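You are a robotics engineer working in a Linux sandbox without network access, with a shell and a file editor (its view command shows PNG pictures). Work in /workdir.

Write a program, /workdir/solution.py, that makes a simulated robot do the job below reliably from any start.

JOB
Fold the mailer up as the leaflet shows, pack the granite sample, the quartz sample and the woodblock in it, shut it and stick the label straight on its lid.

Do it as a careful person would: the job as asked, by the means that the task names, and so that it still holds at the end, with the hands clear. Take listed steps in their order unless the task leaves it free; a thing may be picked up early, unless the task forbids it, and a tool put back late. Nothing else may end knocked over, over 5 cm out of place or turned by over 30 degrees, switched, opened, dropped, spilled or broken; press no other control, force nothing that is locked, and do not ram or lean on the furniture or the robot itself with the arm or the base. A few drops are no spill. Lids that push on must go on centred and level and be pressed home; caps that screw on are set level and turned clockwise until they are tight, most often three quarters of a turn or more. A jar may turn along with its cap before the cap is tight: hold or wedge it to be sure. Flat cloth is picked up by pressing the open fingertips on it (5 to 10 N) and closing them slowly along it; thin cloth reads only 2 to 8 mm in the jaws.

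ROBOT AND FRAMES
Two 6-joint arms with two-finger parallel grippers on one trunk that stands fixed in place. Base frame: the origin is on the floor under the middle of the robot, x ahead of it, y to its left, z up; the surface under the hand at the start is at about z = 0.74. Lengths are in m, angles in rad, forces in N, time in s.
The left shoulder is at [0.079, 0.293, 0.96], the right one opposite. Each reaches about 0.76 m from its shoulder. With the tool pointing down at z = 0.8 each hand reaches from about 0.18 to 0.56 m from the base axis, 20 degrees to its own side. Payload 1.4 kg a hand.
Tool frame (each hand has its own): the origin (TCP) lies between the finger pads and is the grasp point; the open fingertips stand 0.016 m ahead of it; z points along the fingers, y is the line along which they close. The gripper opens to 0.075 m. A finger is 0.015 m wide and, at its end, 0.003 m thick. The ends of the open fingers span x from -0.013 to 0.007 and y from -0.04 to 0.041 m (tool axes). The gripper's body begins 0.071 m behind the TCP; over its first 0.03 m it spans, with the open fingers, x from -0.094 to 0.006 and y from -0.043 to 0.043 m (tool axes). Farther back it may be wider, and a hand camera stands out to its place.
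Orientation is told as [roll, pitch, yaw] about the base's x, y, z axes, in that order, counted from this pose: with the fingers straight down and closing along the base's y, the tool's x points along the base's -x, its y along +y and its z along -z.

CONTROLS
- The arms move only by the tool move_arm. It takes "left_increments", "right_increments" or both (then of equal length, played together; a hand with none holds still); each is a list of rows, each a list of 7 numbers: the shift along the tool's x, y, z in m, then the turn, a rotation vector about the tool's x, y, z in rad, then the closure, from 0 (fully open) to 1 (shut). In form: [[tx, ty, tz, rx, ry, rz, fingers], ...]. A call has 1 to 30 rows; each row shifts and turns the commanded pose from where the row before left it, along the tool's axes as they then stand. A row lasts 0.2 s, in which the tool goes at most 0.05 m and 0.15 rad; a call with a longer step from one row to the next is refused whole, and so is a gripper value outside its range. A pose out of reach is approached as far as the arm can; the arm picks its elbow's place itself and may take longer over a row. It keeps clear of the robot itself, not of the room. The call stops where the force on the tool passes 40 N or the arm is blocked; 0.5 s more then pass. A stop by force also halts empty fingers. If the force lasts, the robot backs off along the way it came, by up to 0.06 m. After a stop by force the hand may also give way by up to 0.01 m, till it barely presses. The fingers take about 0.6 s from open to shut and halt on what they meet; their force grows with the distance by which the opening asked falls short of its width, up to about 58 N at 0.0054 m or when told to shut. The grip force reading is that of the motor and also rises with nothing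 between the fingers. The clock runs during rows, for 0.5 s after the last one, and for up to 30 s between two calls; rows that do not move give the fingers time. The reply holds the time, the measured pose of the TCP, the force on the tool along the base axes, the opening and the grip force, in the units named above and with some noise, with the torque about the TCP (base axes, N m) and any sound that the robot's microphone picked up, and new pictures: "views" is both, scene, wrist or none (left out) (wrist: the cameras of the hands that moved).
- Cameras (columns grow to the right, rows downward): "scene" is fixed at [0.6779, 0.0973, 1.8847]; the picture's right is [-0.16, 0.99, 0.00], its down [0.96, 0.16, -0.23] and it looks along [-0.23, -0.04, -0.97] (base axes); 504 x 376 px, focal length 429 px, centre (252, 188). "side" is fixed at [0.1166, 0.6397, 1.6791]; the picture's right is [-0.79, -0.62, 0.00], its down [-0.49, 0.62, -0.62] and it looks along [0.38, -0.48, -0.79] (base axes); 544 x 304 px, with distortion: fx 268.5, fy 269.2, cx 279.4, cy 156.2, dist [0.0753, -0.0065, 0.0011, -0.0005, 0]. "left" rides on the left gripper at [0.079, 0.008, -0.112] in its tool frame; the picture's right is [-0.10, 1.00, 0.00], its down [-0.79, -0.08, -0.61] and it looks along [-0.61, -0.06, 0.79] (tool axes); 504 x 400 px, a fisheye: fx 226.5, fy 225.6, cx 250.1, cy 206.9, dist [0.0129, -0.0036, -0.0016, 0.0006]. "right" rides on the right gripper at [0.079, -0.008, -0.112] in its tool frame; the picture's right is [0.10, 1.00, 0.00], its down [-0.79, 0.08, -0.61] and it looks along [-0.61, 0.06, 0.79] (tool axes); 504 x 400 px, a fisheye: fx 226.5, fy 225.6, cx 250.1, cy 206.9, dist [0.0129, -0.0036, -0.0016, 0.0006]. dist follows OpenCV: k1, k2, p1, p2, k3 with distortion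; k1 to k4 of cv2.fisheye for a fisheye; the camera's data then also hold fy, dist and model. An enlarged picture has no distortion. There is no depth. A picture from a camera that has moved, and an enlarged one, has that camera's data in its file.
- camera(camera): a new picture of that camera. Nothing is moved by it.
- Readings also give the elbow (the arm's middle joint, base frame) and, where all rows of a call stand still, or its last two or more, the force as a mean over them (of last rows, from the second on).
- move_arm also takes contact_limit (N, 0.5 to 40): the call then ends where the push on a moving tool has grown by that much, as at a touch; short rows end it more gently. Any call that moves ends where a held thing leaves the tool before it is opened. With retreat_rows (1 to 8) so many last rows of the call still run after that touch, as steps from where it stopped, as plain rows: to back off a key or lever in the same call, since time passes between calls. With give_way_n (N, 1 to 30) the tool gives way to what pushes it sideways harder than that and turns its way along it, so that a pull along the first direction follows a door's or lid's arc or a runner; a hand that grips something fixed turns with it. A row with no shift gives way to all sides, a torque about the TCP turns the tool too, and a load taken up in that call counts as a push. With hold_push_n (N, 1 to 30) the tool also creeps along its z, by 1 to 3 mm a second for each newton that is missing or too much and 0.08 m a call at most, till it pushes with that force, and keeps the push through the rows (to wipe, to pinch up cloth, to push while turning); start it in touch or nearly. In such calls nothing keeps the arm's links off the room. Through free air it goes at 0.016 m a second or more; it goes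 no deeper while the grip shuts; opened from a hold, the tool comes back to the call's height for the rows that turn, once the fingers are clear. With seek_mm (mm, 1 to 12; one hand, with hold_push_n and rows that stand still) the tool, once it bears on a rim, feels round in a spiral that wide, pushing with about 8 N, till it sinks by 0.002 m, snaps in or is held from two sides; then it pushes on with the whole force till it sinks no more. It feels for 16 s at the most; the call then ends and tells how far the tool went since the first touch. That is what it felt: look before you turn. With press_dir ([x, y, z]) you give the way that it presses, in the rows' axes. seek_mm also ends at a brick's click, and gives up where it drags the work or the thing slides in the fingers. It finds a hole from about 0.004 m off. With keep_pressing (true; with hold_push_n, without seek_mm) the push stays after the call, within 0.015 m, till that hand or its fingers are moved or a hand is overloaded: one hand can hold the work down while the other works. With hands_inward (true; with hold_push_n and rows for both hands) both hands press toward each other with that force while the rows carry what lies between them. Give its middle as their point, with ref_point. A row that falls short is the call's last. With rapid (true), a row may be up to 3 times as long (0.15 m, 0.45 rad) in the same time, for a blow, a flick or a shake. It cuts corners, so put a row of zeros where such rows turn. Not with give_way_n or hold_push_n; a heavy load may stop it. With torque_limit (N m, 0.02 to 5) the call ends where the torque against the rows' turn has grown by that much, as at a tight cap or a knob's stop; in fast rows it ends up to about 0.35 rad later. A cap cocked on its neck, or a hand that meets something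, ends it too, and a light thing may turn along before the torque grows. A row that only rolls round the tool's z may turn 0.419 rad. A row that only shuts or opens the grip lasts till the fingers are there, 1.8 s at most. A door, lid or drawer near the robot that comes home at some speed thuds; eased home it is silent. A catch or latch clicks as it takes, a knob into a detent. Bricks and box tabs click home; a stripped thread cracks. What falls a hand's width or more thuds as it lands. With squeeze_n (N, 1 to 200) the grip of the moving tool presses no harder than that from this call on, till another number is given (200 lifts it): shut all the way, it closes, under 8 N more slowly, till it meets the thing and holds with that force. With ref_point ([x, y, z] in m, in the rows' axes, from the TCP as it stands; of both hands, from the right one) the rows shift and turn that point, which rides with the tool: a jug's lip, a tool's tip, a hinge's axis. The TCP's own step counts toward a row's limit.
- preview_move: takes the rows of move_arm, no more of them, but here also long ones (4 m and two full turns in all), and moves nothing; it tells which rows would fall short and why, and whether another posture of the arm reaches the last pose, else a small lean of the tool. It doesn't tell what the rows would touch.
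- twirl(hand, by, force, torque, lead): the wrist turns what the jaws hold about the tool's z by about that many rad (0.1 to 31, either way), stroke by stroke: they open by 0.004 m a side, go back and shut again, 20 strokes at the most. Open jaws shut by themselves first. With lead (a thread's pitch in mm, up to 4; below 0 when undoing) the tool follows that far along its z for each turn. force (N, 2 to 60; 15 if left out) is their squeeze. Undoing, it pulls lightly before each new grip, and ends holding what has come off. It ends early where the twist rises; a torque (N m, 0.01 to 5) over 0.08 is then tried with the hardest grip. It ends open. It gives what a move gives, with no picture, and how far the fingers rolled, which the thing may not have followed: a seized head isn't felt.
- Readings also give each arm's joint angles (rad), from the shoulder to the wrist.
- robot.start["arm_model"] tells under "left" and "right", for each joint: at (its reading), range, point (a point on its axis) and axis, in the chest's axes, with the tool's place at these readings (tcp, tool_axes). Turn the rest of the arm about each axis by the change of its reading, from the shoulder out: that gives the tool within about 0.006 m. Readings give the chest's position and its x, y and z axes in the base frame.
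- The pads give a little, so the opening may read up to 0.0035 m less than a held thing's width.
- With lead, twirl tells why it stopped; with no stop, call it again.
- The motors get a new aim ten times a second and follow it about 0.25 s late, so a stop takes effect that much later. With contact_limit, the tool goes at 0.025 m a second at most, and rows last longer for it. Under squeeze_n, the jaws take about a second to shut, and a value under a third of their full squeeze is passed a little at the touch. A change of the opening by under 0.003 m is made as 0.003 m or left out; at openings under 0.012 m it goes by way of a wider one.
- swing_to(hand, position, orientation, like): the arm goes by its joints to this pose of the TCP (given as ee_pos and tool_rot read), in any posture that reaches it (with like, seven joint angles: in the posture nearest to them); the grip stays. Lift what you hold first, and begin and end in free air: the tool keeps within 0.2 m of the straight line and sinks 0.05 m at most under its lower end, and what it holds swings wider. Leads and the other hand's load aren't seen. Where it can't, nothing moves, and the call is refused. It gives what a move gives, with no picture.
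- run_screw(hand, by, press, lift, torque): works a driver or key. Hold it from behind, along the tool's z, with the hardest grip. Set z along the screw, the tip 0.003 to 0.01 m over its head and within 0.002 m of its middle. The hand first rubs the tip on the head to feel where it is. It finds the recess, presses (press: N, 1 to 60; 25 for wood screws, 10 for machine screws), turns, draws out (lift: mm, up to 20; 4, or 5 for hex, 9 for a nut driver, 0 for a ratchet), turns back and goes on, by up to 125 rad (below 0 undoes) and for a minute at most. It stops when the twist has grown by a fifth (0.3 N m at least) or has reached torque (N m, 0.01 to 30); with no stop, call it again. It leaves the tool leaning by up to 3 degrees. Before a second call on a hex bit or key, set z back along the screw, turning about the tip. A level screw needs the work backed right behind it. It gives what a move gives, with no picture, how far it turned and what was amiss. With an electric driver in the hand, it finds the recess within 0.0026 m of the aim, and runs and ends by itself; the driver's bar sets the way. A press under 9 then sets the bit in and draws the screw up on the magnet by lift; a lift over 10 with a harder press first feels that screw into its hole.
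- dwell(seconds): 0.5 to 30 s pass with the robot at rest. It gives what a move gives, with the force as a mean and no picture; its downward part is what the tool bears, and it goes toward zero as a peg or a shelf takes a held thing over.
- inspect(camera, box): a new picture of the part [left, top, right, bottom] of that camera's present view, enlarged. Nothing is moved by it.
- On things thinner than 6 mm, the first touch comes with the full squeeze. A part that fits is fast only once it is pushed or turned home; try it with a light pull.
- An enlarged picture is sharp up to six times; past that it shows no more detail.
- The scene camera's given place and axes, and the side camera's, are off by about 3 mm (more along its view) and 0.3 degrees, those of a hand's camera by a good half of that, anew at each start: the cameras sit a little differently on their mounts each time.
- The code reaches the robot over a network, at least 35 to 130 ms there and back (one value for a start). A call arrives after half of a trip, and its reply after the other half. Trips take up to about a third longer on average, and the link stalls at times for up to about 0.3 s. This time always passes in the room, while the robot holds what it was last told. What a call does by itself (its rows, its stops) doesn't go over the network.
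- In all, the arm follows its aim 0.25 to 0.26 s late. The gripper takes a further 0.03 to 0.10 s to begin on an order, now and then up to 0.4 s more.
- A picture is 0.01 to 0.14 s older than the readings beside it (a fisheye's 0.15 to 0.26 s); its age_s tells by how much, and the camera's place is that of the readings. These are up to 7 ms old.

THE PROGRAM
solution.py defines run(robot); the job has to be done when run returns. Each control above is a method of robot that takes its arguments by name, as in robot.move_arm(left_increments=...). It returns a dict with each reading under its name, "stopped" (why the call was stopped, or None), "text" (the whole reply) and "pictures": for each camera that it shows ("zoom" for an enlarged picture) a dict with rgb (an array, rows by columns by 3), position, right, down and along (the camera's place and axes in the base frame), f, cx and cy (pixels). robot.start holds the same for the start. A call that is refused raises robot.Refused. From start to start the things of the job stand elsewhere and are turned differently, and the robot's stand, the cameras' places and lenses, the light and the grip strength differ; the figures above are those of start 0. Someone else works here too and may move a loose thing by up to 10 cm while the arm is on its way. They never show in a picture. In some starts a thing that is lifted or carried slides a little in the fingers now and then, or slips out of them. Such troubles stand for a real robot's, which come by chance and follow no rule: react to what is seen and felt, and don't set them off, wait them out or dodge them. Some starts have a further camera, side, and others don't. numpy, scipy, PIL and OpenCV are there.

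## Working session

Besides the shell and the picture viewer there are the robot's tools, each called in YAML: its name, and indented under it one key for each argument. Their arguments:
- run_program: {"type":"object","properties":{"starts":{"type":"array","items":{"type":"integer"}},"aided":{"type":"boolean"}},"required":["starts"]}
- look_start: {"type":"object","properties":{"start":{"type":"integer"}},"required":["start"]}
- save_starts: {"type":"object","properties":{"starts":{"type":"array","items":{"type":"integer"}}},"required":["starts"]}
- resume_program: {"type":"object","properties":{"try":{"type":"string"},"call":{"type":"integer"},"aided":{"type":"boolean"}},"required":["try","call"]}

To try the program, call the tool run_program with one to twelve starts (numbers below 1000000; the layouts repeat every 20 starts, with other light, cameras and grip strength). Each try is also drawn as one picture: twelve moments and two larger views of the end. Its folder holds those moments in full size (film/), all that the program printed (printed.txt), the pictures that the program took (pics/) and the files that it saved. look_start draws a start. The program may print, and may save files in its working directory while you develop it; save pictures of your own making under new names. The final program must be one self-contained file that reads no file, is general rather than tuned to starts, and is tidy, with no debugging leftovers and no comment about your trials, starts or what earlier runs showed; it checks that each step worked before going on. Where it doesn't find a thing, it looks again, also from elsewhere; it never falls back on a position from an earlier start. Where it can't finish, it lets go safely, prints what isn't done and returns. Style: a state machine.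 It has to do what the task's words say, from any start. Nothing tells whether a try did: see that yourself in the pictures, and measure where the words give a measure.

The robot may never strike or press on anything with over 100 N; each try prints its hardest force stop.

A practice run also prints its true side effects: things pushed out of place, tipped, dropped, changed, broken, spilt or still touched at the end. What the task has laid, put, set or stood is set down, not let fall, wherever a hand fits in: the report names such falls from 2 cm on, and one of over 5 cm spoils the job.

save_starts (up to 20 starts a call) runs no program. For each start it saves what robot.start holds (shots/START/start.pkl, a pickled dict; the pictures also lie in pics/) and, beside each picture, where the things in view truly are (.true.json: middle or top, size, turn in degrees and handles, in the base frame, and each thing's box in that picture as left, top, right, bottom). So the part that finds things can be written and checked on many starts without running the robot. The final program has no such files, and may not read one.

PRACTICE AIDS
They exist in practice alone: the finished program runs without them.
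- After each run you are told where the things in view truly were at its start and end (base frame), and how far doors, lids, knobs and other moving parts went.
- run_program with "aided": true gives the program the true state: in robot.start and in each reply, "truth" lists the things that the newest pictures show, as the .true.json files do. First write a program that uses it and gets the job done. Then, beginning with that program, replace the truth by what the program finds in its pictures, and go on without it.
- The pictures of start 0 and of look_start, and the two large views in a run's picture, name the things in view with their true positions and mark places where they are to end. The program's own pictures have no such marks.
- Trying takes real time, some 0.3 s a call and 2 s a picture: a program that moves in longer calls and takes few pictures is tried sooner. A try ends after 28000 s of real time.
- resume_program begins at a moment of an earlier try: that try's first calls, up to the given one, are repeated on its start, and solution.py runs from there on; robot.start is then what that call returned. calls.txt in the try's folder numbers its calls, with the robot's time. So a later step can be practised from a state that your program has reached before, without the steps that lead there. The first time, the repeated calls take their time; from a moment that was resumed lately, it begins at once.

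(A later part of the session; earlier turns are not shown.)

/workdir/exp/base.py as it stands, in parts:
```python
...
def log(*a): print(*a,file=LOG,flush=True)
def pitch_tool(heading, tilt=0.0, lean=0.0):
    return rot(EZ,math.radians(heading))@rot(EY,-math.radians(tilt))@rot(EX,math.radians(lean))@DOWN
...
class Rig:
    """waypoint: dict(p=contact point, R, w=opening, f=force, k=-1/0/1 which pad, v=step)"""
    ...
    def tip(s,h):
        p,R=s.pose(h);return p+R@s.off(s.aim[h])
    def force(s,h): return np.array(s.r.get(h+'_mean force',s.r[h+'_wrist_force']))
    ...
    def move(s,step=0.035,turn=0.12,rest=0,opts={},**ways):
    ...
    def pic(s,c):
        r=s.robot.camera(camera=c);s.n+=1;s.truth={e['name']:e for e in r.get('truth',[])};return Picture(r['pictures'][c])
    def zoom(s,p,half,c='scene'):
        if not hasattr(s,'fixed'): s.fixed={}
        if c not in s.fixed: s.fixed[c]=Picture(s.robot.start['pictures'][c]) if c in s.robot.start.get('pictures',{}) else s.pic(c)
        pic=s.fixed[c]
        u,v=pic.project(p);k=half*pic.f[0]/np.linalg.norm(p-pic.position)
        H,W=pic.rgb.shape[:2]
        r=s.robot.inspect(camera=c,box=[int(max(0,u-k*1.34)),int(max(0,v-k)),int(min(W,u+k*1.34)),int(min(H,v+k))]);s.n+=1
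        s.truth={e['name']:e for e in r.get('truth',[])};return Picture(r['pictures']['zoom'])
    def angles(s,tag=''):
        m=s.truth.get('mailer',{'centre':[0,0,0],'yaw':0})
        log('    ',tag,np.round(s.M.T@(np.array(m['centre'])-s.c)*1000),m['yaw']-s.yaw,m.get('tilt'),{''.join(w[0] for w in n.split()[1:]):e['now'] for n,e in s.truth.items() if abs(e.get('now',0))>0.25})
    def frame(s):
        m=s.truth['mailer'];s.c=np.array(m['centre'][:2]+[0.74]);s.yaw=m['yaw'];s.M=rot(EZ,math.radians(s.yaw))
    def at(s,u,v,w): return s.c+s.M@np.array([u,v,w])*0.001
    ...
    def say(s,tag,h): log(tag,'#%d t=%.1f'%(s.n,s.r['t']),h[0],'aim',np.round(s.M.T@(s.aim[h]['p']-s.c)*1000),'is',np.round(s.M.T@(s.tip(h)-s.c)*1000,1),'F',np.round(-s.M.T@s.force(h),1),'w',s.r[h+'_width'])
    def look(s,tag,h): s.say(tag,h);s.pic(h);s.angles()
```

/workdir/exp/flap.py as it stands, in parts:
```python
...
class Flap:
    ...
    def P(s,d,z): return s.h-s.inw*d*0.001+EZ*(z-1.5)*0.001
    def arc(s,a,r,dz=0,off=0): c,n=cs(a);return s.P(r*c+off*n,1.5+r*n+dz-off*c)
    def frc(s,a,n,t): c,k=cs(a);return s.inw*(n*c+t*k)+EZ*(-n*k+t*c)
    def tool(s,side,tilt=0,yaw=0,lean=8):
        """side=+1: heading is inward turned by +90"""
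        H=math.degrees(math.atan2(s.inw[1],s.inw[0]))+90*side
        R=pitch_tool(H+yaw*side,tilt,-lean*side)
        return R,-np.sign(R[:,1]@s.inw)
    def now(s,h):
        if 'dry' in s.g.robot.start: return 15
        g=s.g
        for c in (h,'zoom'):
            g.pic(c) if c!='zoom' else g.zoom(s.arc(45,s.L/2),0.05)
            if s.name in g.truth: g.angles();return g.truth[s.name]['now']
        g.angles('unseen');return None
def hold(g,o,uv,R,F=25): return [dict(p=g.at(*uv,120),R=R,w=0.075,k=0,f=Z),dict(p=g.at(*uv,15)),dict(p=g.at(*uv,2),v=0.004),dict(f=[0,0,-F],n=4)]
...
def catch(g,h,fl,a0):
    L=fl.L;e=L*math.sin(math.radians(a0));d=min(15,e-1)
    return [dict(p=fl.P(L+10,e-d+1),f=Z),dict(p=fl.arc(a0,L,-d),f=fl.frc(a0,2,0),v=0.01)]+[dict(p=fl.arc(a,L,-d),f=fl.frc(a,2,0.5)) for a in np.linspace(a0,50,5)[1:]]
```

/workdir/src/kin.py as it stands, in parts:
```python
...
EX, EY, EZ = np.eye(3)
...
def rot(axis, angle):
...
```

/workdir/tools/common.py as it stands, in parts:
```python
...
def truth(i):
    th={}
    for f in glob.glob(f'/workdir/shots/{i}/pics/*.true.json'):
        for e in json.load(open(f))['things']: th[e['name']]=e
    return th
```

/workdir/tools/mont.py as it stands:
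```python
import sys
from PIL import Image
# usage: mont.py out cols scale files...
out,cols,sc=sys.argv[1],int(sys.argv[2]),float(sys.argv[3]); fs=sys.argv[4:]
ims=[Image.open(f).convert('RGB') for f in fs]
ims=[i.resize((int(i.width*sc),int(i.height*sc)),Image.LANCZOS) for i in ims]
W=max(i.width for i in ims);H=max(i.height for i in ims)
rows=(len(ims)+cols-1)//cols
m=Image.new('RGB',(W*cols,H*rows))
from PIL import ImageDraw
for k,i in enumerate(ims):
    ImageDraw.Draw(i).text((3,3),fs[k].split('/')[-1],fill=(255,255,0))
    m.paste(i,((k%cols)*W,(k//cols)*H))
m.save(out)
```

run_program:
  starts: [12,2,17]
  aided: true

```text
start 12: the program ran to its end; ended at 40 s after 43 calls; force stops 0; side effects: sample box back is still touched; picture: runs/013_start12/film.png
truly, at the start (base frame, m): mailer middle [0.426, 0.05, 0.741], turned -74.0 degrees; granite sample middle [0.358, 0.374, 0.749], turned 96.0 degrees; mailer inside top [0.43, 0.052, 0.743], turned -74.0 degrees; quartz sample middle [0.451, 0.307, 0.749], turned 0.0 degrees; woodblock middle [0.331, -0.282, 0.749], turned -76.0 degrees; label middle [0.525, -0.244, 0.815], turned -72.0 degrees; mailer left front ear middle [0.305, 0.147, 0.741], turned to -0.0 degrees (shut 90.0, open 0.0); mailer left outer wall middle [0.389, 0.18, 0.741], turned to -0.0 degrees (shut 90.0, open 0.0); mailer left wall top middle [0.379, 0.214, 0.741], turned to 0.0 degrees (shut 90.0, open 0.0); mailer left inner wall middle [0.37, 0.247, 0.741], turned to 0.0 degrees (shut 90.0, open 0.0); mailer front wall middle [0.339, 0.026, 0.741], turned to 0.0 degrees (shut 90.0, open 0.0); mailer right front ear middle [0.375, -0.095, 0.741], turned to -0.0 degrees (shut 90.0, open 0.0);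 mailer left back ear middle [0.477, 0.196, 0.741], turned to 0.0 degrees (shut 90.0, open 0.0); mailer back wall middle [0.513, 0.075, 0.741], turned to -0.0 degrees (shut 90.0, open 0.0); mailer right outer wall middle [0.463, -0.079, 0.741], turned to -0.0 degrees (shut 90.0, open 0.0); mailer right wall top middle [0.473, -0.113, 0.741], turned to 0.0 degrees (shut 90.0, open 0.0)
truly, at the end (base frame, m): mailer middle [0.436, 0.049, 0.742], turned -70.0 degrees; granite sample middle [0.358, 0.374, 0.749], turned 96.0 degrees; mailer inside top [0.44, 0.05, 0.743], turned -70.0 degrees; quartz sample middle [0.451, 0.307, 0.749], turned 0.0 degrees; woodblock middle [0.331, -0.282, 0.749], turned -76.0 degrees; label middle [0.525, -0.244, 0.815], turned -72.0 degrees; mailer front wall middle [0.351, 0.018, 0.742], turned to 0.0 degrees (shut 90.0, open 0.0); mailer left outer wall middle [0.391, 0.176, 0.742], turned to 0.6 degrees (shut 90.0, open 0.0); mailer left back ear middle [0.478, 0.197, 0.742], turned to 0.2 degrees (shut 90.0, open 0.0); mailer left wall top middle [0.379, 0.209, 0.742], turned to -0.0 degrees (shut 90.0, open 0.0); mailer back wall middle [0.522, 0.079, 0.741], turned to 0.2 degrees (shut 90.0, open 0.0); mailer right front ear middle [0.395, -0.1, 0.742], turned to 0.0 degrees (shut 90.0, open 0.0); mailer left inner wall middle [0.368, 0.241, 0.743], turned to -0.0 degrees (shut 90.0, open 0.0); mailer left front ear middle [0.31, 0.138, 0.742], turned to 0.0 degrees (shut 90.0, open 0.0); mailer right outer wall middle [0.482, -0.079, 0.742], turned to 0.5 degrees (shut 90.0, open 0.0); mailer left lid wing middle [0.567, 0.218, 0.742], turned to 0.1 degrees (shut 90.0, open 0.0)
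truly, parts that move: mailer left front ear turns from 90 (shut) to 0 (open) degrees: -0 at the start, -0 to -0 on the way, 0 at the end; mailer left outer wall turns from 90 (shut) to 0 (open) degrees: -0 at the start, -0 to 0.7 on the way, 0.6 at the end; mailer left wall top turns from 90 (shut) to 0 (open) degrees: 0 at the start, 0 to 0 on the way, -0 at the end; mailer left inner wall turns from 90 (shut) to 0 (open) degrees: 0 at the start, 0 to 0 on the way, -0 at the end; mailer front wall turns from 90 (shut) to 0 (open) degrees: 0 at the start, -0.1 to 4 on the way, 0 at the end; mailer right front ear turns from 90 (shut) to 0 (open) degrees: -0 at the start, -0 to -0 on the way, 0 at the end; mailer left back ear turns from 90 (shut) to 0 (open) degrees: 0 at the start, 0 to 0.2 on the way, 0.2 at the end; mailer back wall turns from 90 (shut) to 0 (open) degrees: -0 at the start, -0 to 2.9 on the way, 0.2 at the end

start 2: the program ran to its end; ended at 43 s after 43 calls; force stops 0; side effects: sample box is still touched; picture: runs/013_start2/film.png
truly, at the start (base frame, m): mailer middle [0.415, 0.061, 0.741], turned -70.0 degrees; granite sample middle [0.54, 0.474, 0.749], turned 45.0 degrees; mailer inside top [0.418, 0.063, 0.743], turned -70.0 degrees; quartz sample middle [0.612, 0.324, 0.749], turned 15.0 degrees; woodblock middle [0.342, -0.261, 0.749], turned -23.0 degrees; label middle [0.596, -0.253, 0.815], turned -88.0 degrees; mailer right front ear middle [0.373, -0.088, 0.741], turned to -0.0 degrees (shut 90.0, open 0.0); mailer front wall middle [0.33, 0.031, 0.741], turned to 0.0 degrees (shut 90.0, open 0.0); mailer right outer wall middle [0.46, -0.066, 0.741], turned to -0.0 degrees (shut 90.0, open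 0.0); mailer right wall top middle [0.472, -0.099, 0.741], turned to 0.0 degrees (shut 90.0, open 0.0); mailer right inner wall middle [0.484, -0.131, 0.741], turned to 0.0 degrees (shut 90.0, open 0.0); mailer right back ear middle [0.541, -0.027, 0.741], turned to 0.0 degrees (shut 90.0, open 0.0); mailer left front ear middle [0.288, 0.15, 0.741], turned to -0.0 degrees (shut 90.0, open 0.0); mailer back wall middle [0.5, 0.092, 0.741], turned to -0.0 degrees (shut 90.0, open 0.0); mailer left inner wall middle [0.345, 0.253, 0.741], turned to 0.0 degrees (shut 90.0, open 0.0); mailer left outer wall middle [0.369, 0.188, 0.741], turned to -0.0 degrees (shut 90.0, open 0.0)
truly, at the end (base frame, m): mailer middle [0.415, 0.061, 0.741], turned -70.0 degrees; granite sample middle [0.54, 0.474, 0.749], turned 45.0 degrees; mailer inside top [0.418, 0.063, 0.743], turned -70.0 degrees; quartz sample middle [0.612, 0.324, 0.749], turned 15.0 degrees; woodblock middle [0.342, -0.261, 0.749], turned -23.0 degrees; label middle [0.596, -0.253, 0.815], turned -88.0 degrees; mailer right outer wall middle [0.46, -0.066, 0.742], turned to 0.0 degrees (shut 90.0, open 0.0); mailer right back ear middle [0.541, -0.027, 0.742], turned to 0.0 degrees (shut 90.0, open 0.0); mailer back wall middle [0.5, 0.092, 0.742], turned to -0.0 degrees (shut 90.0, open 0.0); mailer right wall top middle [0.472, -0.099, 0.742], turned to -0.0 degrees (shut 90.0, open 0.0); mailer right front ear middle [0.373, -0.088, 0.742], turned to 0.0 degrees (shut 90.0, open 0.0); mailer front wall middle [0.33, 0.031, 0.742], turned to 0.0 degrees (shut 90.0, open 0.0); mailer left wall top middle [0.357, 0.221, 0.742], turned to -0.4 degrees (shut 90.0, open 0.0); mailer left outer wall middle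 [0.369, 0.188, 0.742], turned to 0.5 degrees (shut 90.0, open 0.0); mailer left inner wall middle [0.345, 0.253, 0.742], turned to -0.5 degrees (shut 90.0, open 0.0); mailer right inner wall middle [0.484, -0.131, 0.742], turned to -0.0 degrees (shut 90.0, open 0.0)
truly, parts that move: mailer right front ear turns from 90 (shut) to 0 (open) degrees: -0 at the start, -0 to -0 on the way, 0 at the end; mailer front wall turns from 90 (shut) to 0 (open) degrees: 0 at the start, 0 to 0 on the way, 0 at the end; mailer right outer wall turns from 90 (shut) to 0 (open) degrees: -0 at the start, -0 to -0 on the way, 0 at the end; mailer right wall top turns from 90 (shut) to 0 (open) degrees: 0 at the start, 0 to 0 on the way, -0 at the end; mailer right inner wall turns from 90 (shut) to 0 (open) degrees: 0 at the start, 0 to 0 on the way, -0 at the end; mailer right back ear turns from 90 (shut) to 0 (open) degrees: 0 at the start, 0 to 0 on the way, 0 at the end; mailer left front ear turns from 90 (shut) to 0 (open) degrees: -0 at the start, -0 to -0 on the way, 0 at the end; mailer back wall turns from 90 (shut) to 0 (open) degrees: -0 at the start, -0 to -0 on the way, -0 at the end

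start 17: the program ran to its end; ended at 40 s after 43 calls; force stops 0; side effects: sample box is still touched; sample box back is still touched; picture: runs/013_start17/film.png
truly, at the start (base frame, m): mailer middle [0.449, 0.017, 0.741], turned -102.0 degrees; granite sample middle [0.299, 0.302, 0.749], turned 5.0 degrees; mailer inside top [0.453, 0.017, 0.743], turned -102.0 degrees; quartz sample middle [0.437, 0.355, 0.749], turned 76.0 degrees; woodblock middle [0.316, -0.298, 0.749], turned 171.0 degrees; label middle [0.524, -0.238, 0.815], turned -121.0 degrees; mailer left front ear middle [0.388, 0.16, 0.741], turned to -0.0 degrees (shut 90.0, open 0.0); mailer right front ear middle [0.335, -0.087, 0.741], turned to -0.0 degrees (shut 90.0, open 0.0); mailer left outer wall middle [0.477, 0.149, 0.741], turned to -0.0 degrees (shut 90.0, open 0.0); mailer left wall top middle [0.485, 0.183, 0.741], turned to 0.0 degrees (shut 90.0, open 0.0); mailer front wall middle [0.361, 0.036, 0.741], turned to 0.0 degrees (shut 90.0, open 0.0); mailer left inner wall middle [0.492, 0.217, 0.741], turned to 0.0 degrees (shut 90.0, open 0.0); mailer right outer wall middle [0.42, -0.115, 0.741], turned to -0.0 degrees (shut 90.0, open 0.0); mailer right wall top middle [0.413, -0.149, 0.741], turned to 0.0 degrees (shut 90.0, open 0.0); mailer right inner wall middle [0.406, -0.182, 0.741], turned to 0.0 degrees (shut 90.0, open 0.0); mailer left back ear middle [0.563, 0.122, 0.741], turned to 0.0 degrees (shut 90.0, open 0.0)
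truly, at the end (base frame, m): mailer middle [0.45, 0.017, 0.741], turned -103.0 degrees; granite sample middle [0.299, 0.302, 0.749], turned 5.0 degrees; mailer inside top [0.454, 0.016, 0.743], turned -103.0 degrees; quartz sample middle [0.437, 0.355, 0.749], turned 76.0 degrees; woodblock middle [0.316, -0.298, 0.749], turned 171.0 degrees; label middle [0.524, -0.238, 0.815], turned -121.0 degrees; mailer front wall middle [0.362, 0.037, 0.742], turned to 0.0 degrees (shut 90.0, open 0.0); mailer right outer wall middle [0.421, -0.115, 0.742], turned to 0.0 degrees (shut 90.0, open 0.0); mailer right back ear middle [0.51, -0.126, 0.742], turned to 0.0 degrees (shut 90.0, open 0.0); mailer back wall middle [0.539, -0.003, 0.741], turned to 0.0 degrees (shut 90.0, open 0.0); mailer right wall top middle [0.413, -0.149, 0.742], turned to -0.0 degrees (shut 90.0, open 0.0); mailer left front ear middle [0.391, 0.16, 0.742], turned to -0.0 degrees (shut 90.0, open 0.0); mailer right inner wall middle [0.406, -0.182, 0.742], turned to -0.0 degrees (shut 90.0, open 0.0); mailer right front ear middle [0.336, -0.086, 0.742], turned to 0.0 degrees (shut 90.0, open 0.0); mailer left outer wall middle [0.48, 0.149, 0.742], turned to 0.1 degrees (shut 90.0, open 0.0); mailer right lid wing middle [0.601, -0.135, 0.742], turned to 0.0 degrees (shut 90.0, open 0.0)
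truly, parts that move: mailer left front ear turns from 90 (shut) to 0 (open) degrees: -0 at the start, -0 to -0 on the way, -0 at the end; mailer right front ear turns from 90 (shut) to 0 (open) degrees: -0 at the start, -0 to -0 on the way, 0 at the end; mailer left outer wall turns from 90 (shut) to 0 (open) degrees: -0 at the start, -0 to 0.1 on the way, 0.1 at the end; mailer left wall top turns from 90 (shut) to 0 (open) degrees: 0 at the start, 0 to 0 on the way, 0 at the end; mailer front wall turns from 90 (shut) to 0 (open) degrees: 0 at the start, 0 to 8.3 on the way, 0 at the end; mailer left inner wall turns from 90 (shut) to 0 (open) degrees: 0 at the start, 0 to 0 on the way, 0 at the end; mailer right outer wall turns from 90 (shut) to 0 (open) degrees: -0 at the start, -0 to -0 on the way, 0 at the end; mailer right wall top turns from 90 (shut) to 0 (open) degrees: 0 at the start, 0 to 0 on the way, -0 at the end
```

```bash
cd /workdir; for d in runs/013_*; do echo == $d; cat $d/log.txt | paste -sd' ' | sed 's/ edge/\nedge/g; s/} /}\n/g' | tr -s ' '; done
```

```text
== runs/013_start12
edge 3.0399057174334 r 0.2 z 0.5 N 4.0 Fz -2.2 1 r -0.8 z 2.2 N 2.6 Fz 0.1 [1. 2. 2.] 0.0 0 {'bw': 0.4}
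2.5 r -0.9 z 2.3 N 2.9 Fz 0.0 [1. 2. 2.] 0.0 0 {'bw': 0.4}
4 r -1.0 z 2.8 N 3.9 Fz 0.2 [1. 2. 2.] 0.0 1 {'bw': 0.5}
7 r -1.6 z 3.9 N 2.8 Fz 0.4 [1. 2. 2.] 0.0 1 {'bw': 0.8}
12 r -1.5 z 7.4 N 3.2 Fz 1.0 [1. 3. 3.] 0.0 2 {'low': 0.4, 'bw': 1.9}
20 r -1.4 z 13.9 N 3.2 Fz 1.6 [1. 3. 4.] 1.0 3 {'fw': 3.0, 'low': 0.6, 'bw': 2.9}
32 r -17.7 z 33.6 N 0.4 Fz 0.5 [1. 3. 2.] 1.0 0 {'low': 0.7, 'fw': 0.3, 'row': 0.3}
 free [1. 3. 2.] 1.0 0 {'low': 0.7, 'fw': 0.3, 'row': 0.3}
edge 0.43160412529097414 r -8.3 z 1.1 N 5.6 Fz -0.2 1 r -8.9 z 4.4 N 5.0 Fz 0.1 [3. 7. 3.] 3.0 1 {'bw': 1.2, 'row': 0.5}
2.5 r -10.3 z 4.3 N 4.3 Fz 0.5 [3. 8. 3.] 3.0 1 {'bw': 1.2, 'row': 0.5}
4 r -10.6 z 4.4 N 3.8 Fz 0.3 [4. 9. 3.] 3.0 1 {'bw': 1.2, 'row': 0.5}
7 r -10.7 z 4.7 N 3.5 Fz 0.7 [4. 9. 3.] 3.0 1 {'bw': 1.2, 'row': 0.5}
12 r -11.0 z 7.3 N 3.5 Fz 0.8 [4. 9. 3.] 3.0 2 {'low': 0.4, 'bw': 2.0, 'row': 0.5}
20 r -10.4 z 12.5 N 3.6 Fz 1.6 [4. 9. 4.] 4.0 2 {'fw': 4.0, 'low': 0.5, 'bw': 2.2, 'row': 0.5}
32 r -26.5 z 29.8 N -0.1 Fz 0.2 [4. 9. 2.] 4.0 0 {'low': 0.6, 'row': 0.5}
 free [4. 9. 2.] 4.0 0 {'low': 0.6, 'row': 0.5}
== runs/013_start17
edge 0.7114262518396197 r -2.3 z 0.4 N 4.2 Fz -1.1 1 r -2.5 z 0.5 N 3.3 Fz 0.9 [0. 0. 1.] 0.0 0 {}
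2.5 r -2.8 z 1.0 N 2.9 Fz 0.9 [0. 0. 1.] 0.0 0 {'fw': 0.3}
4 r -2.6 z 2.7 N 3.8 Fz 0.8 [0. 0. 1.] 0.0 0 {'fw': 1.8}
7 r -2.7 z 3.1 N 3.3 Fz 1.0 [0. 0. 1.] 0.0 0 {'fw': 2.1}
12 r -2.5 z 6.4 N 3.3 Fz 2.2 [0. 0. 1.] 0.0 0 {'fw': 5.2}
20 r -23.6 z 25.0 N 0.3 Fz 0.1 [0. 0. 1.] 0.0 0 {'fw': 0.4}
32 r -20.8 z 34.3 N 0.5 Fz 0.0 [0. 0. 1.] 0.0 0 {'fw': 0.4}
 free [0. 0. 1.] 0.0 0 {'fw': 0.4}
edge 1.5034089420219443 r -5.1 z 0.5 N 6.3 Fz -1.0 1 r -5.3 z 0.8 N 4.6 Fz 0.6 [-0. 1. 1.] -1.0 0 {}
2.5 r -5.3 z 0.8 N 4.5 Fz 0.1 [-0. 1. 1.] -1.0 0 {}
4 r -5.6 z 1.6 N 4.6 Fz 0.8 [-0. 1. 1.] -1.0 0 {'fw': 0.7}
7 r -5.6 z 1.8 N 4.6 Fz 0.8 [-0. 1. 1.] -1.0 0 {'fw': 0.9}
12 r -5.6 z 5.3 N 4.1 Fz 1.8 [-0. 1. 1.] -1.0 0 {'fw': 4.2}
20 r -5.3 z 9.8 N 5.3 Fz 2.5 [-0. 1. 1.] -1.0 0 {'fw': 8.3}
32 r -25.3 z 34.3 N 0.8 Fz -0.1 [-0. 1. 1.] -1.0 0 {}
 free [-0. 1. 1.] -1.0 0 {}
== runs/013_start2
edge -0.2661044790523981 r 0.9 z 0.1 N 4.0 Fz -1.0 4 r 0.8 z 2.0 N 3.2 Fz 0.8 [0. 0. 1.] 0.0 0 {'low': 0.8}
10 r 0.9 z 8.7 N 2.8 Fz 0.8 [0. 0. 1.] 0.0 0 {'liw': 0.9, 'lwt': 1.2, 'low': 2.7}
20 r 0.8 z 16.3 N 3.7 Fz 0.5 [0. 0. 1.] 0.0 0 {'liw': 2.7, 'lwt': 3.1, 'low': 4.2}
35 r 0.3 z 31.6 N 3.4 Fz 0.6 [0. 0. 1.] 0.0 0 {'liw': 6.5, 'lwt': 7.0, 'low': 7.2}
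55 r -12.1 z 53.3 N 0.1 Fz 0.5 [0. 0. 1.] 0.0 0 {'lwt': -0.7, 'liw': -0.7, 'low': 0.7}
75 r -14.4 z 71.9 N 0.4 Fz -0.1 [0. 0. 1.] 0.0 0 {'lwt': -0.7, 'low': 0.7, 'liw': -0.7}
95 r -14.2 z 88.5 N 0.6 Fz 0.1 [0. 0. 1.] 0.0 0 {'low': 0.7, 'lwt': -0.7, 'liw': -0.7}
 free [0. 0. 1.] 0.0 0 {'lwt': -0.7, 'low': 0.7, 'liw': -0.7}
edge -0.6762278951798484 r -0.8 z 0.3 N 1.9 Fz -1.1 4 r -0.7 z 1.1 N 2.4 Fz 0.8 [0. 0. 1.] 0.0 0 {'liw': -0.6, 'lwt': -0.4, 'low': 0.8}
10 r -1.0 z 6.8 N 2.1 Fz 0.9 [0. 0. 1.] 0.0 0 {'liw': 0.5, 'lwt': 0.7, 'low': 2.2}
20 r -0.9 z 16.8 N 2.2 Fz 0.8 [0. 0. 1.] 0.0 0 {'liw': 2.5, 'lwt': 2.8, 'low': 4.7}
35 r -1.0 z 31.7 N 2.1 Fz 0.2 [0. 0. 1.] 0.0 0 {'liw': 5.1, 'lwt': 5.7, 'low': 8.5}
55 r -8.8 z 51.4 N 0.4 Fz 0.4 [0. 0. 1.] 0.0 0 {'lwt': -0.4, 'liw': -0.5, 'low': 0.5}
75 r -10.7 z 69.7 N -0.1 Fz 0.6 [0. 0. 1.] 0.0 0 {'lwt': -0.4, 'low': 0.5, 'liw': -0.5}
95 r -12.9 z 87.4 N 0.2 Fz 0.4 [0. 0. 1.] 0.0 0 {'low': 0.5, 'lwt': -0.4, 'liw': -0.5}
 free [0. 0. 1.] 0.0 0 {'lwt': -0.4, 'low': 0.5, 'liw': -0.5}
```

```bash
cd /workdir
ls view pics | head -60
```

```text
pics:

view:
a.png
b.png
l0.png
m.png
s0.png
scenes0.png
scenes1.png
```

```bash
cd /workdir; for d in runs/002*; do ls $d/pics | grep png | tr '\n' ' '; done; python3 - <<'E'
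from PIL import Image
import glob
for f in sorted(glob.glob('/workdir/runs/002*/pics/*zoom.png')): print(f,Image.open(f).size)
E
```

```text
000_left.png 000_right.png 000_scene.png 000_side.png 001_zoom.png 002_zoom.png 003_zoom.png 004_zoom.png 005_zoom.png 006_zoom.png 007_zoom.png 008_zoom.png 009_zoom.png 010_left.png /workdir/runs/002_start4/pics/001_zoom.png (504, 376)
/workdir/runs/002_start4/pics/002_zoom.png (504, 376)
/workdir/runs/002_start4/pics/003_zoom.png (504, 376)
/workdir/runs/002_start4/pics/004_zoom.png (504, 376)
/workdir/runs/002_start4/pics/005_zoom.png (504, 376)
/workdir/runs/002_start4/pics/006_zoom.png (504, 376)
/workdir/runs/002_start4/pics/007_zoom.png (504, 376)
/workdir/runs/002_start4/pics/008_zoom.png (504, 376)
/workdir/runs/002_start4/pics/009_zoom.png (504, 376)
```

```bash
cd /workdir; python3 tools/mont.py view/m.png 3 0.9 runs/002_start4/pics/00[1-6]_zoom.png
```

```text
(no output)
```

View /workdir/view/m.png

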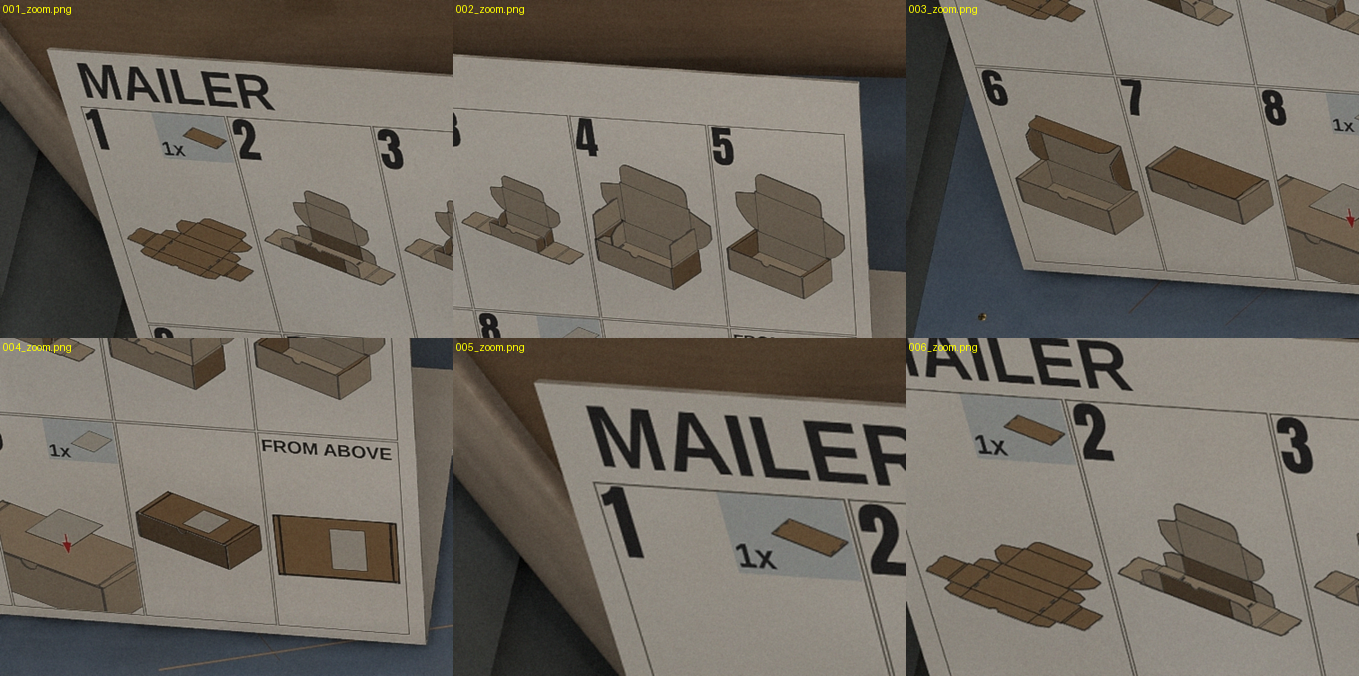

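```bash
cd /workdir; cat > exp/e11.py <<'E'
def run(robot):
    g=Rig(robot)
    g.truth={e['name']:e for e in robot.start['truth']};g.frame()
    H=g.yaw+90;Y=lambda y:abs(g.yaw-y)<1.5
    def lift(h,fl,side,N,T,angles,spin,sh=0,first={},off=Z,fside=Z,tilt=8,yaw=18,w=0.07):
        R,k=fl.tool(side,tilt,yaw,8);L=fl.L;ax=np.cross(-fl.inw,EZ)
        way=[dict(p=fl.P(L+11,100)+off,R=R,w=w,k=k,f=Z),dict(p=fl.P(L+11,15)+off)]
        g.move(**{h:way+[dict(p=fl.P(L+11,-2)+off,v=0.005),dict(f=[0,0,-4])]},**first,rest=2)
        z=(g.tip(h)[2]-0.74)*1000
        g.move(**{h:[dict(p=fl.P(L+6,z),f=fside+[0,0,-2],n=2),dict(p=fl.P(L,z),f=fl.frc(0,4,-2)+fside,n=3),dict(f=fl.frc(0,N,-2)+fside,n=2)]},rest=2)
        st=lambda:'r %.1f z %.1f N %.1f Fz %.1f'%(math.hypot((g.tip(h)-fl.h)@fl.inw*1000,(g.tip(h)[2]-0.74)*1000-z)-L,(g.tip(h)[2]-0.74)*1000-z,-g.force(h)@fl.inw,-g.force(h)[2])
        log('edge',round(z,1),st());a0=0
        for a1 in angles:
            g.move(**{h:[dict(p=fl.arc(a,L-sh*(a/angles[-1])**2,z-1.5),R=rot(ax,math.radians(a*spin))@R,f=fl.frc(a,N,T*min(1,0.3+a/13))+fside) for a in np.linspace(a0,a1,5)[1:]]},rest=2);a0=a1
            log(a1,st());g.pic(h);g.angles()
        g.move(**{h:[dict(f=Z,n=2),dict(p=fl.arc(a0,L+12,z),n=2),dict(R=R)]});g.pic(h);g.angles('free')
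        return g.truth.get(fl.name,{'now':0})['now'] if 'dry' not in robot.start else 15
    def front(h,o,side,N,spin):
        fl=Flap(g,(25*side,-59),(0,1),63,'front wall')
        hd=hold(g,o,(15*side,38),pitch_tool(H-90*side,25),30);hd[0]['w']=0.05
        a=lift(h,fl,side,N,2.5,[12,24,38],spin,first={o:hd})
        if a<6: a=lift(h,fl,side,N+3,2.5,[12,24,38],0.6-spin)
        if a<6: return
        g.move(**{o:[dict(f=Z,n=3),dict(p=g.at(15*side,38,30)),dict(p=g.at(-95*side,0,30))]+hold(g,o,(-95*side,0),pitch_tool(H-90*side,38),28)[1:]+[dict(R=pitch_tool(H-90*side,38),w=0.05)]})
        fl=Flap(g,(60*side,-59),(0,1),63,'front wall');R,k=fl.tool(side,20,0,8)
        way=[dict(p=fl.P(80,20),R=R,w=0.04)]+catch(g,h,fl,a);a0=55
        for top in (120,180):
            g.move(**{h:way+[dict(p=fl.arc(a,50,0,1.5),f=fl.frc(a,0,3)) for a in np.linspace(a0,top,int((top-a0)/12)+2)]},step=0.015,rest=2);g.say('held',h);fl.now(h)
            a0=0.58*top-30
            g.move(**{h:[dict(p=fl.arc(a,50+(8 if a<50 else 0),0,1.5),f=Z) for a in np.linspace(top,a0,6)]},step=0.03);g.say('free',h);fl.now(h);way=[]
    if Y(-74): front('right','left',1,9,0)
    if Y(-102): front('left','right',-1,9,0.6)
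    if Y(-70):
        fl=Flap(g,(-103.3,0),(1,0),131.2,'left outer wall');first={'right':hold(g,'right',(60,0),pitch_tool(H+90,30))}
        for N,spin in ((3,0.8),(5,0.8),(7,0.4)):
            if lift('left',fl,1,N,0.75,[12,22,32,42],spin,5,first)>3: break
            first={}
    if Y(-82):
        fl=Flap(g,(-103.3,62),(1,0),63.7,'left outer wall');first={'right':hold(g,'right',(60,30),pitch_tool(H+90,30))}
        for N,yaw in ((5,18),(7,8)):
            if lift('left',fl,1,N,1.5,[12,24,40],0.3,0,first,off=g.F(0,0.008,0),fside=g.F(0,-2,0),yaw=yaw,tilt=4)>3: break
            first={}
    if Y(-84):
        h='left';R=pitch_tool(H,0);p=g.at(0,20,3)
        g.move(left=[dict(p=p+EZ*0.08,R=R,w=0.075),dict(p=p+EZ*0.012),dict(p=p,v=0.004),dict(f=[0,0,-5])],rest=2);g.look('press',h)
        for F,d,a in ((5,(-0.03,0,0),0),(5,(0,-0.03,0),0),(5,(0,0,0),-20),(14,(0,0,0),20),(14,(0.03,0,0),0),(22,(0,0,0),-20)):
            p=p+d;R=rot(EZ,math.radians(a))@R
            g.move(left=[dict(f=[0,0,-F],n=2),dict(p=p,R=R,n=6)],rest=2);g.look(str((F,d,a,np.round(np.degrees(g.r['left_tool_rot'][2])-H))),h)
E
cat src/kin.py src/cam.py exp/base.py exp/flap.py exp/e11.py > solution.py; python3 tools/dry.py 12 17 2 8 18
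```

```text
start 12 real
call 1 t 6.2 {'hh': -0.002}
call 3 t 10.4 {'hh': 0.016}
call 5 t 12.2 {'hh': 0.006}
call 7 t 14.0 {'hh': -0.007}
call 9 t 15.6 {'hh': -0.007}
call 11 t 20.0 {'hh': -0.002}
start 12 commanded
call 1 t 6.2 {'hh': -0.002}
call 2 t 8.6 {'hh': -0.033}
call 3 t 10.4 {'hh': -0.037}
call 5 t 12.2 {'hh': -0.037}
call 7 t 14.0 {'hh': -0.037}
call 9 t 15.6 {'hh': -0.018}
call 11 t 20.4 {'hh': -0.013}
  end t=33 calls 15
start 17 real
call 1 t 6.2 {'hh': -0.004}
call 2 t 8.6 {'hh': 0.019}
call 3 t 10.4 {'hh': -0.008}
call 5 t 12.2 {'hh': -0.036}
call 7 t 14.0 {'hh': -0.064}
call 9 t 16.2 {'hh': -0.064}
call 11 t 20.6 {'hh': -0.004}
start 17 commanded
call 1 t 6.2 {'hh': -0.004}
call 2 t 8.6 {'hh': -0.034}
call 3 t 10.4 {'hh': -0.041}
call 5 t 12.2 {'hh': -0.041}
call 7 t 14.0 {'hh': -0.044}
call 9 t 16.4 {'hh': -0.044}
call 11 t 21.2 {'hh': -0.01}
  end t=34 calls 15
start 2 real
start 2 commanded
  end t=19 calls 12
start 8 real
start 8 commanded
  end t=16 calls 10
start 18 real
start 18 commanded
  end t=20 calls 14
```

```bash
cd /workdir && ls -la . src exp tools runs
```

```text
.:
total 60
drwxr-xr-x 10 agent agent  4096 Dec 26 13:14 .
drwxr-xr-x 22 root  root   4096 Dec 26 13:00 ..
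drwxr-xr-x  2 agent agent  4096 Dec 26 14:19 exp
drwxr-xr-x  2 agent agent  4096 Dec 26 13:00 pics
drwxr-xr-x 34 agent agent  4096 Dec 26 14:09 runs
drwxr-xr-x 22 agent agent  4096 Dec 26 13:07 shots
-rw-r--r--  1 agent agent 16052 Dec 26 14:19 solution.py
drwxr-xr-x  2 agent agent  4096 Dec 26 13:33 src
drwxr-xr-x  3 agent agent  4096 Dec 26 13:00 start0
drwxr-xr-x  2 agent agent  4096 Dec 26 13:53 tools
drwxr-xr-x  2 agent agent  4096 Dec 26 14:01 view

exp:
total 68
drwxr-xr-x  2 agent agent 4096 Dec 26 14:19 .
drwxr-xr-x 10 agent agent 4096 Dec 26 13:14 ..
-rw-r--r--  1 agent agent 4677 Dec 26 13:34 base.py
-rw-r--r--  1 agent agent 2161 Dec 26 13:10 e1.py
-rw-r--r--  1 agent agent 1817 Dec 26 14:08 e10.py
-rw-r--r--  1 agent agent 3563 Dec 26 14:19 e11.py
-rw-r--r--  1 agent agent  819 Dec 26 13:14 e2.py
-rw-r--r--  1 agent agent 1223 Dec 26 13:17 e3.py
-rw-r--r--  1 agent agent 2461 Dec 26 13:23 e4.py
-rw-r--r--  1 agent agent 1868 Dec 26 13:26 e5.py
-rw-r--r--  1 agent agent 1347 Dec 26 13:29 e6.py
-rw-r--r--  1 agent agent 1932 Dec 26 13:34 e7.py
-rw-r--r--  1 agent agent 4113 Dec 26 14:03 e8.py
-rw-r--r--  1 agent agent 2141 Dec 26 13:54 e9.py
-rw-r--r--  1 agent agent 1886 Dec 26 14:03 flap.py

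runs:
total 136
drwxr-xr-x 34 agent agent 4096 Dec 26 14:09 .
drwxr-xr-x 10 agent agent 4096 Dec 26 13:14 ..
drwxr-xr-x  4 agent agent 4096 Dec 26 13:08 002_start4
drwxr-xr-x  4 agent agent 4096 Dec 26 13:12 003_start2
drwxr-xr-x  4 agent agent 4096 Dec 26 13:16 004_start2
drwxr-xr-x  4 agent agent 4096 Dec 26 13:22 005_start2
drwxr-xr-x  4 agent agent 4096 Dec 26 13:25 006_start12
drwxr-xr-x  4 agent agent 4096 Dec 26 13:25 006_start17
drwxr-xr-x  4 agent agent 4096 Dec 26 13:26 006_start2
drwxr-xr-x  4 agent agent 4096 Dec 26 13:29 007_start12
drwxr-xr-x  4 agent agent 4096 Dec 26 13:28 007_start2
drwxr-xr-x  4 agent agent 4096 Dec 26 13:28 007_start8
drwxr-xr-x  4 agent agent 4096 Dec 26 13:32 008_start12
drwxr-xr-x  4 agent agent 4096 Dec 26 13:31 008_start17
drwxr-xr-x  4 agent agent 4096 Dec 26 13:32 008_start2
drwxr-xr-x  4 agent agent 4096 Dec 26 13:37 009_start12
drwxr-xr-x  4 agent agent 4096 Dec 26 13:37 009_start17
drwxr-xr-x  4 agent agent 4096 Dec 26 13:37 009_start2
drwxr-xr-x  4 agent agent 4096 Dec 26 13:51 010_start12
drwxr-xr-x  4 agent agent 4096 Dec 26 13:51 010_start17
drwxr-xr-x  4 agent agent 4096 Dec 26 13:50 010_start2
drwxr-xr-x  4 agent agent 4096 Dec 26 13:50 010_start8
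drwxr-xr-x  4 agent agent 4096 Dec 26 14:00 011_start12
drwxr-xr-x  4 agent agent 4096 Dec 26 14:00 011_start17
drwxr-xr-x  4 agent agent 4096 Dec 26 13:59 011_start2
drwxr-xr-x  4 agent agent 4096 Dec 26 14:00 011_start3
drwxr-xr-x  4 agent agent 4096 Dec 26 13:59 011_start8
drwxr-xr-x  4 agent agent 4096 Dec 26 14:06 012_start12
drwxr-xr-x  4 agent agent 4096 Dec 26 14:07 012_start17
drwxr-xr-x  4 agent agent 4096 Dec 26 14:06 012_start2
drwxr-xr-x  4 agent agent 4096 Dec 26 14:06 012_start8
drwxr-xr-x  4 agent agent 4096 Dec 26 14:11 013_start12
drwxr-xr-x  4 agent agent 4096 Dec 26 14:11 013_start17
drwxr-xr-x  4 agent agent 4096 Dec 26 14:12 013_start2

src:
total 20
drwxr-xr-x  2 agent agent 4096 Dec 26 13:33 .
drwxr-xr-x 10 agent agent 4096 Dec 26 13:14 ..
-rw-r--r--  1 agent agent 1657 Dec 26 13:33 body.py
-rw-r--r--  1 agent agent 2321 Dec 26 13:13 cam.py
-rw-r--r--  1 agent agent 3605 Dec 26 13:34 kin.py

tools:
total 24
drwxr-xr-x  2 agent agent 4096 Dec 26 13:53 .
drwxr-xr-x 10 agent agent 4096 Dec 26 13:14 ..
-rw-r--r--  1 agent agent 1696 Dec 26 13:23 common.py
-rw-r--r--  1 agent agent 3416 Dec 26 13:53 dry.py
-rw-r--r--  1 agent agent  875 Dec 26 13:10 geo.py
-rw-r--r--  1 agent agent  574 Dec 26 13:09 mont.py
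```

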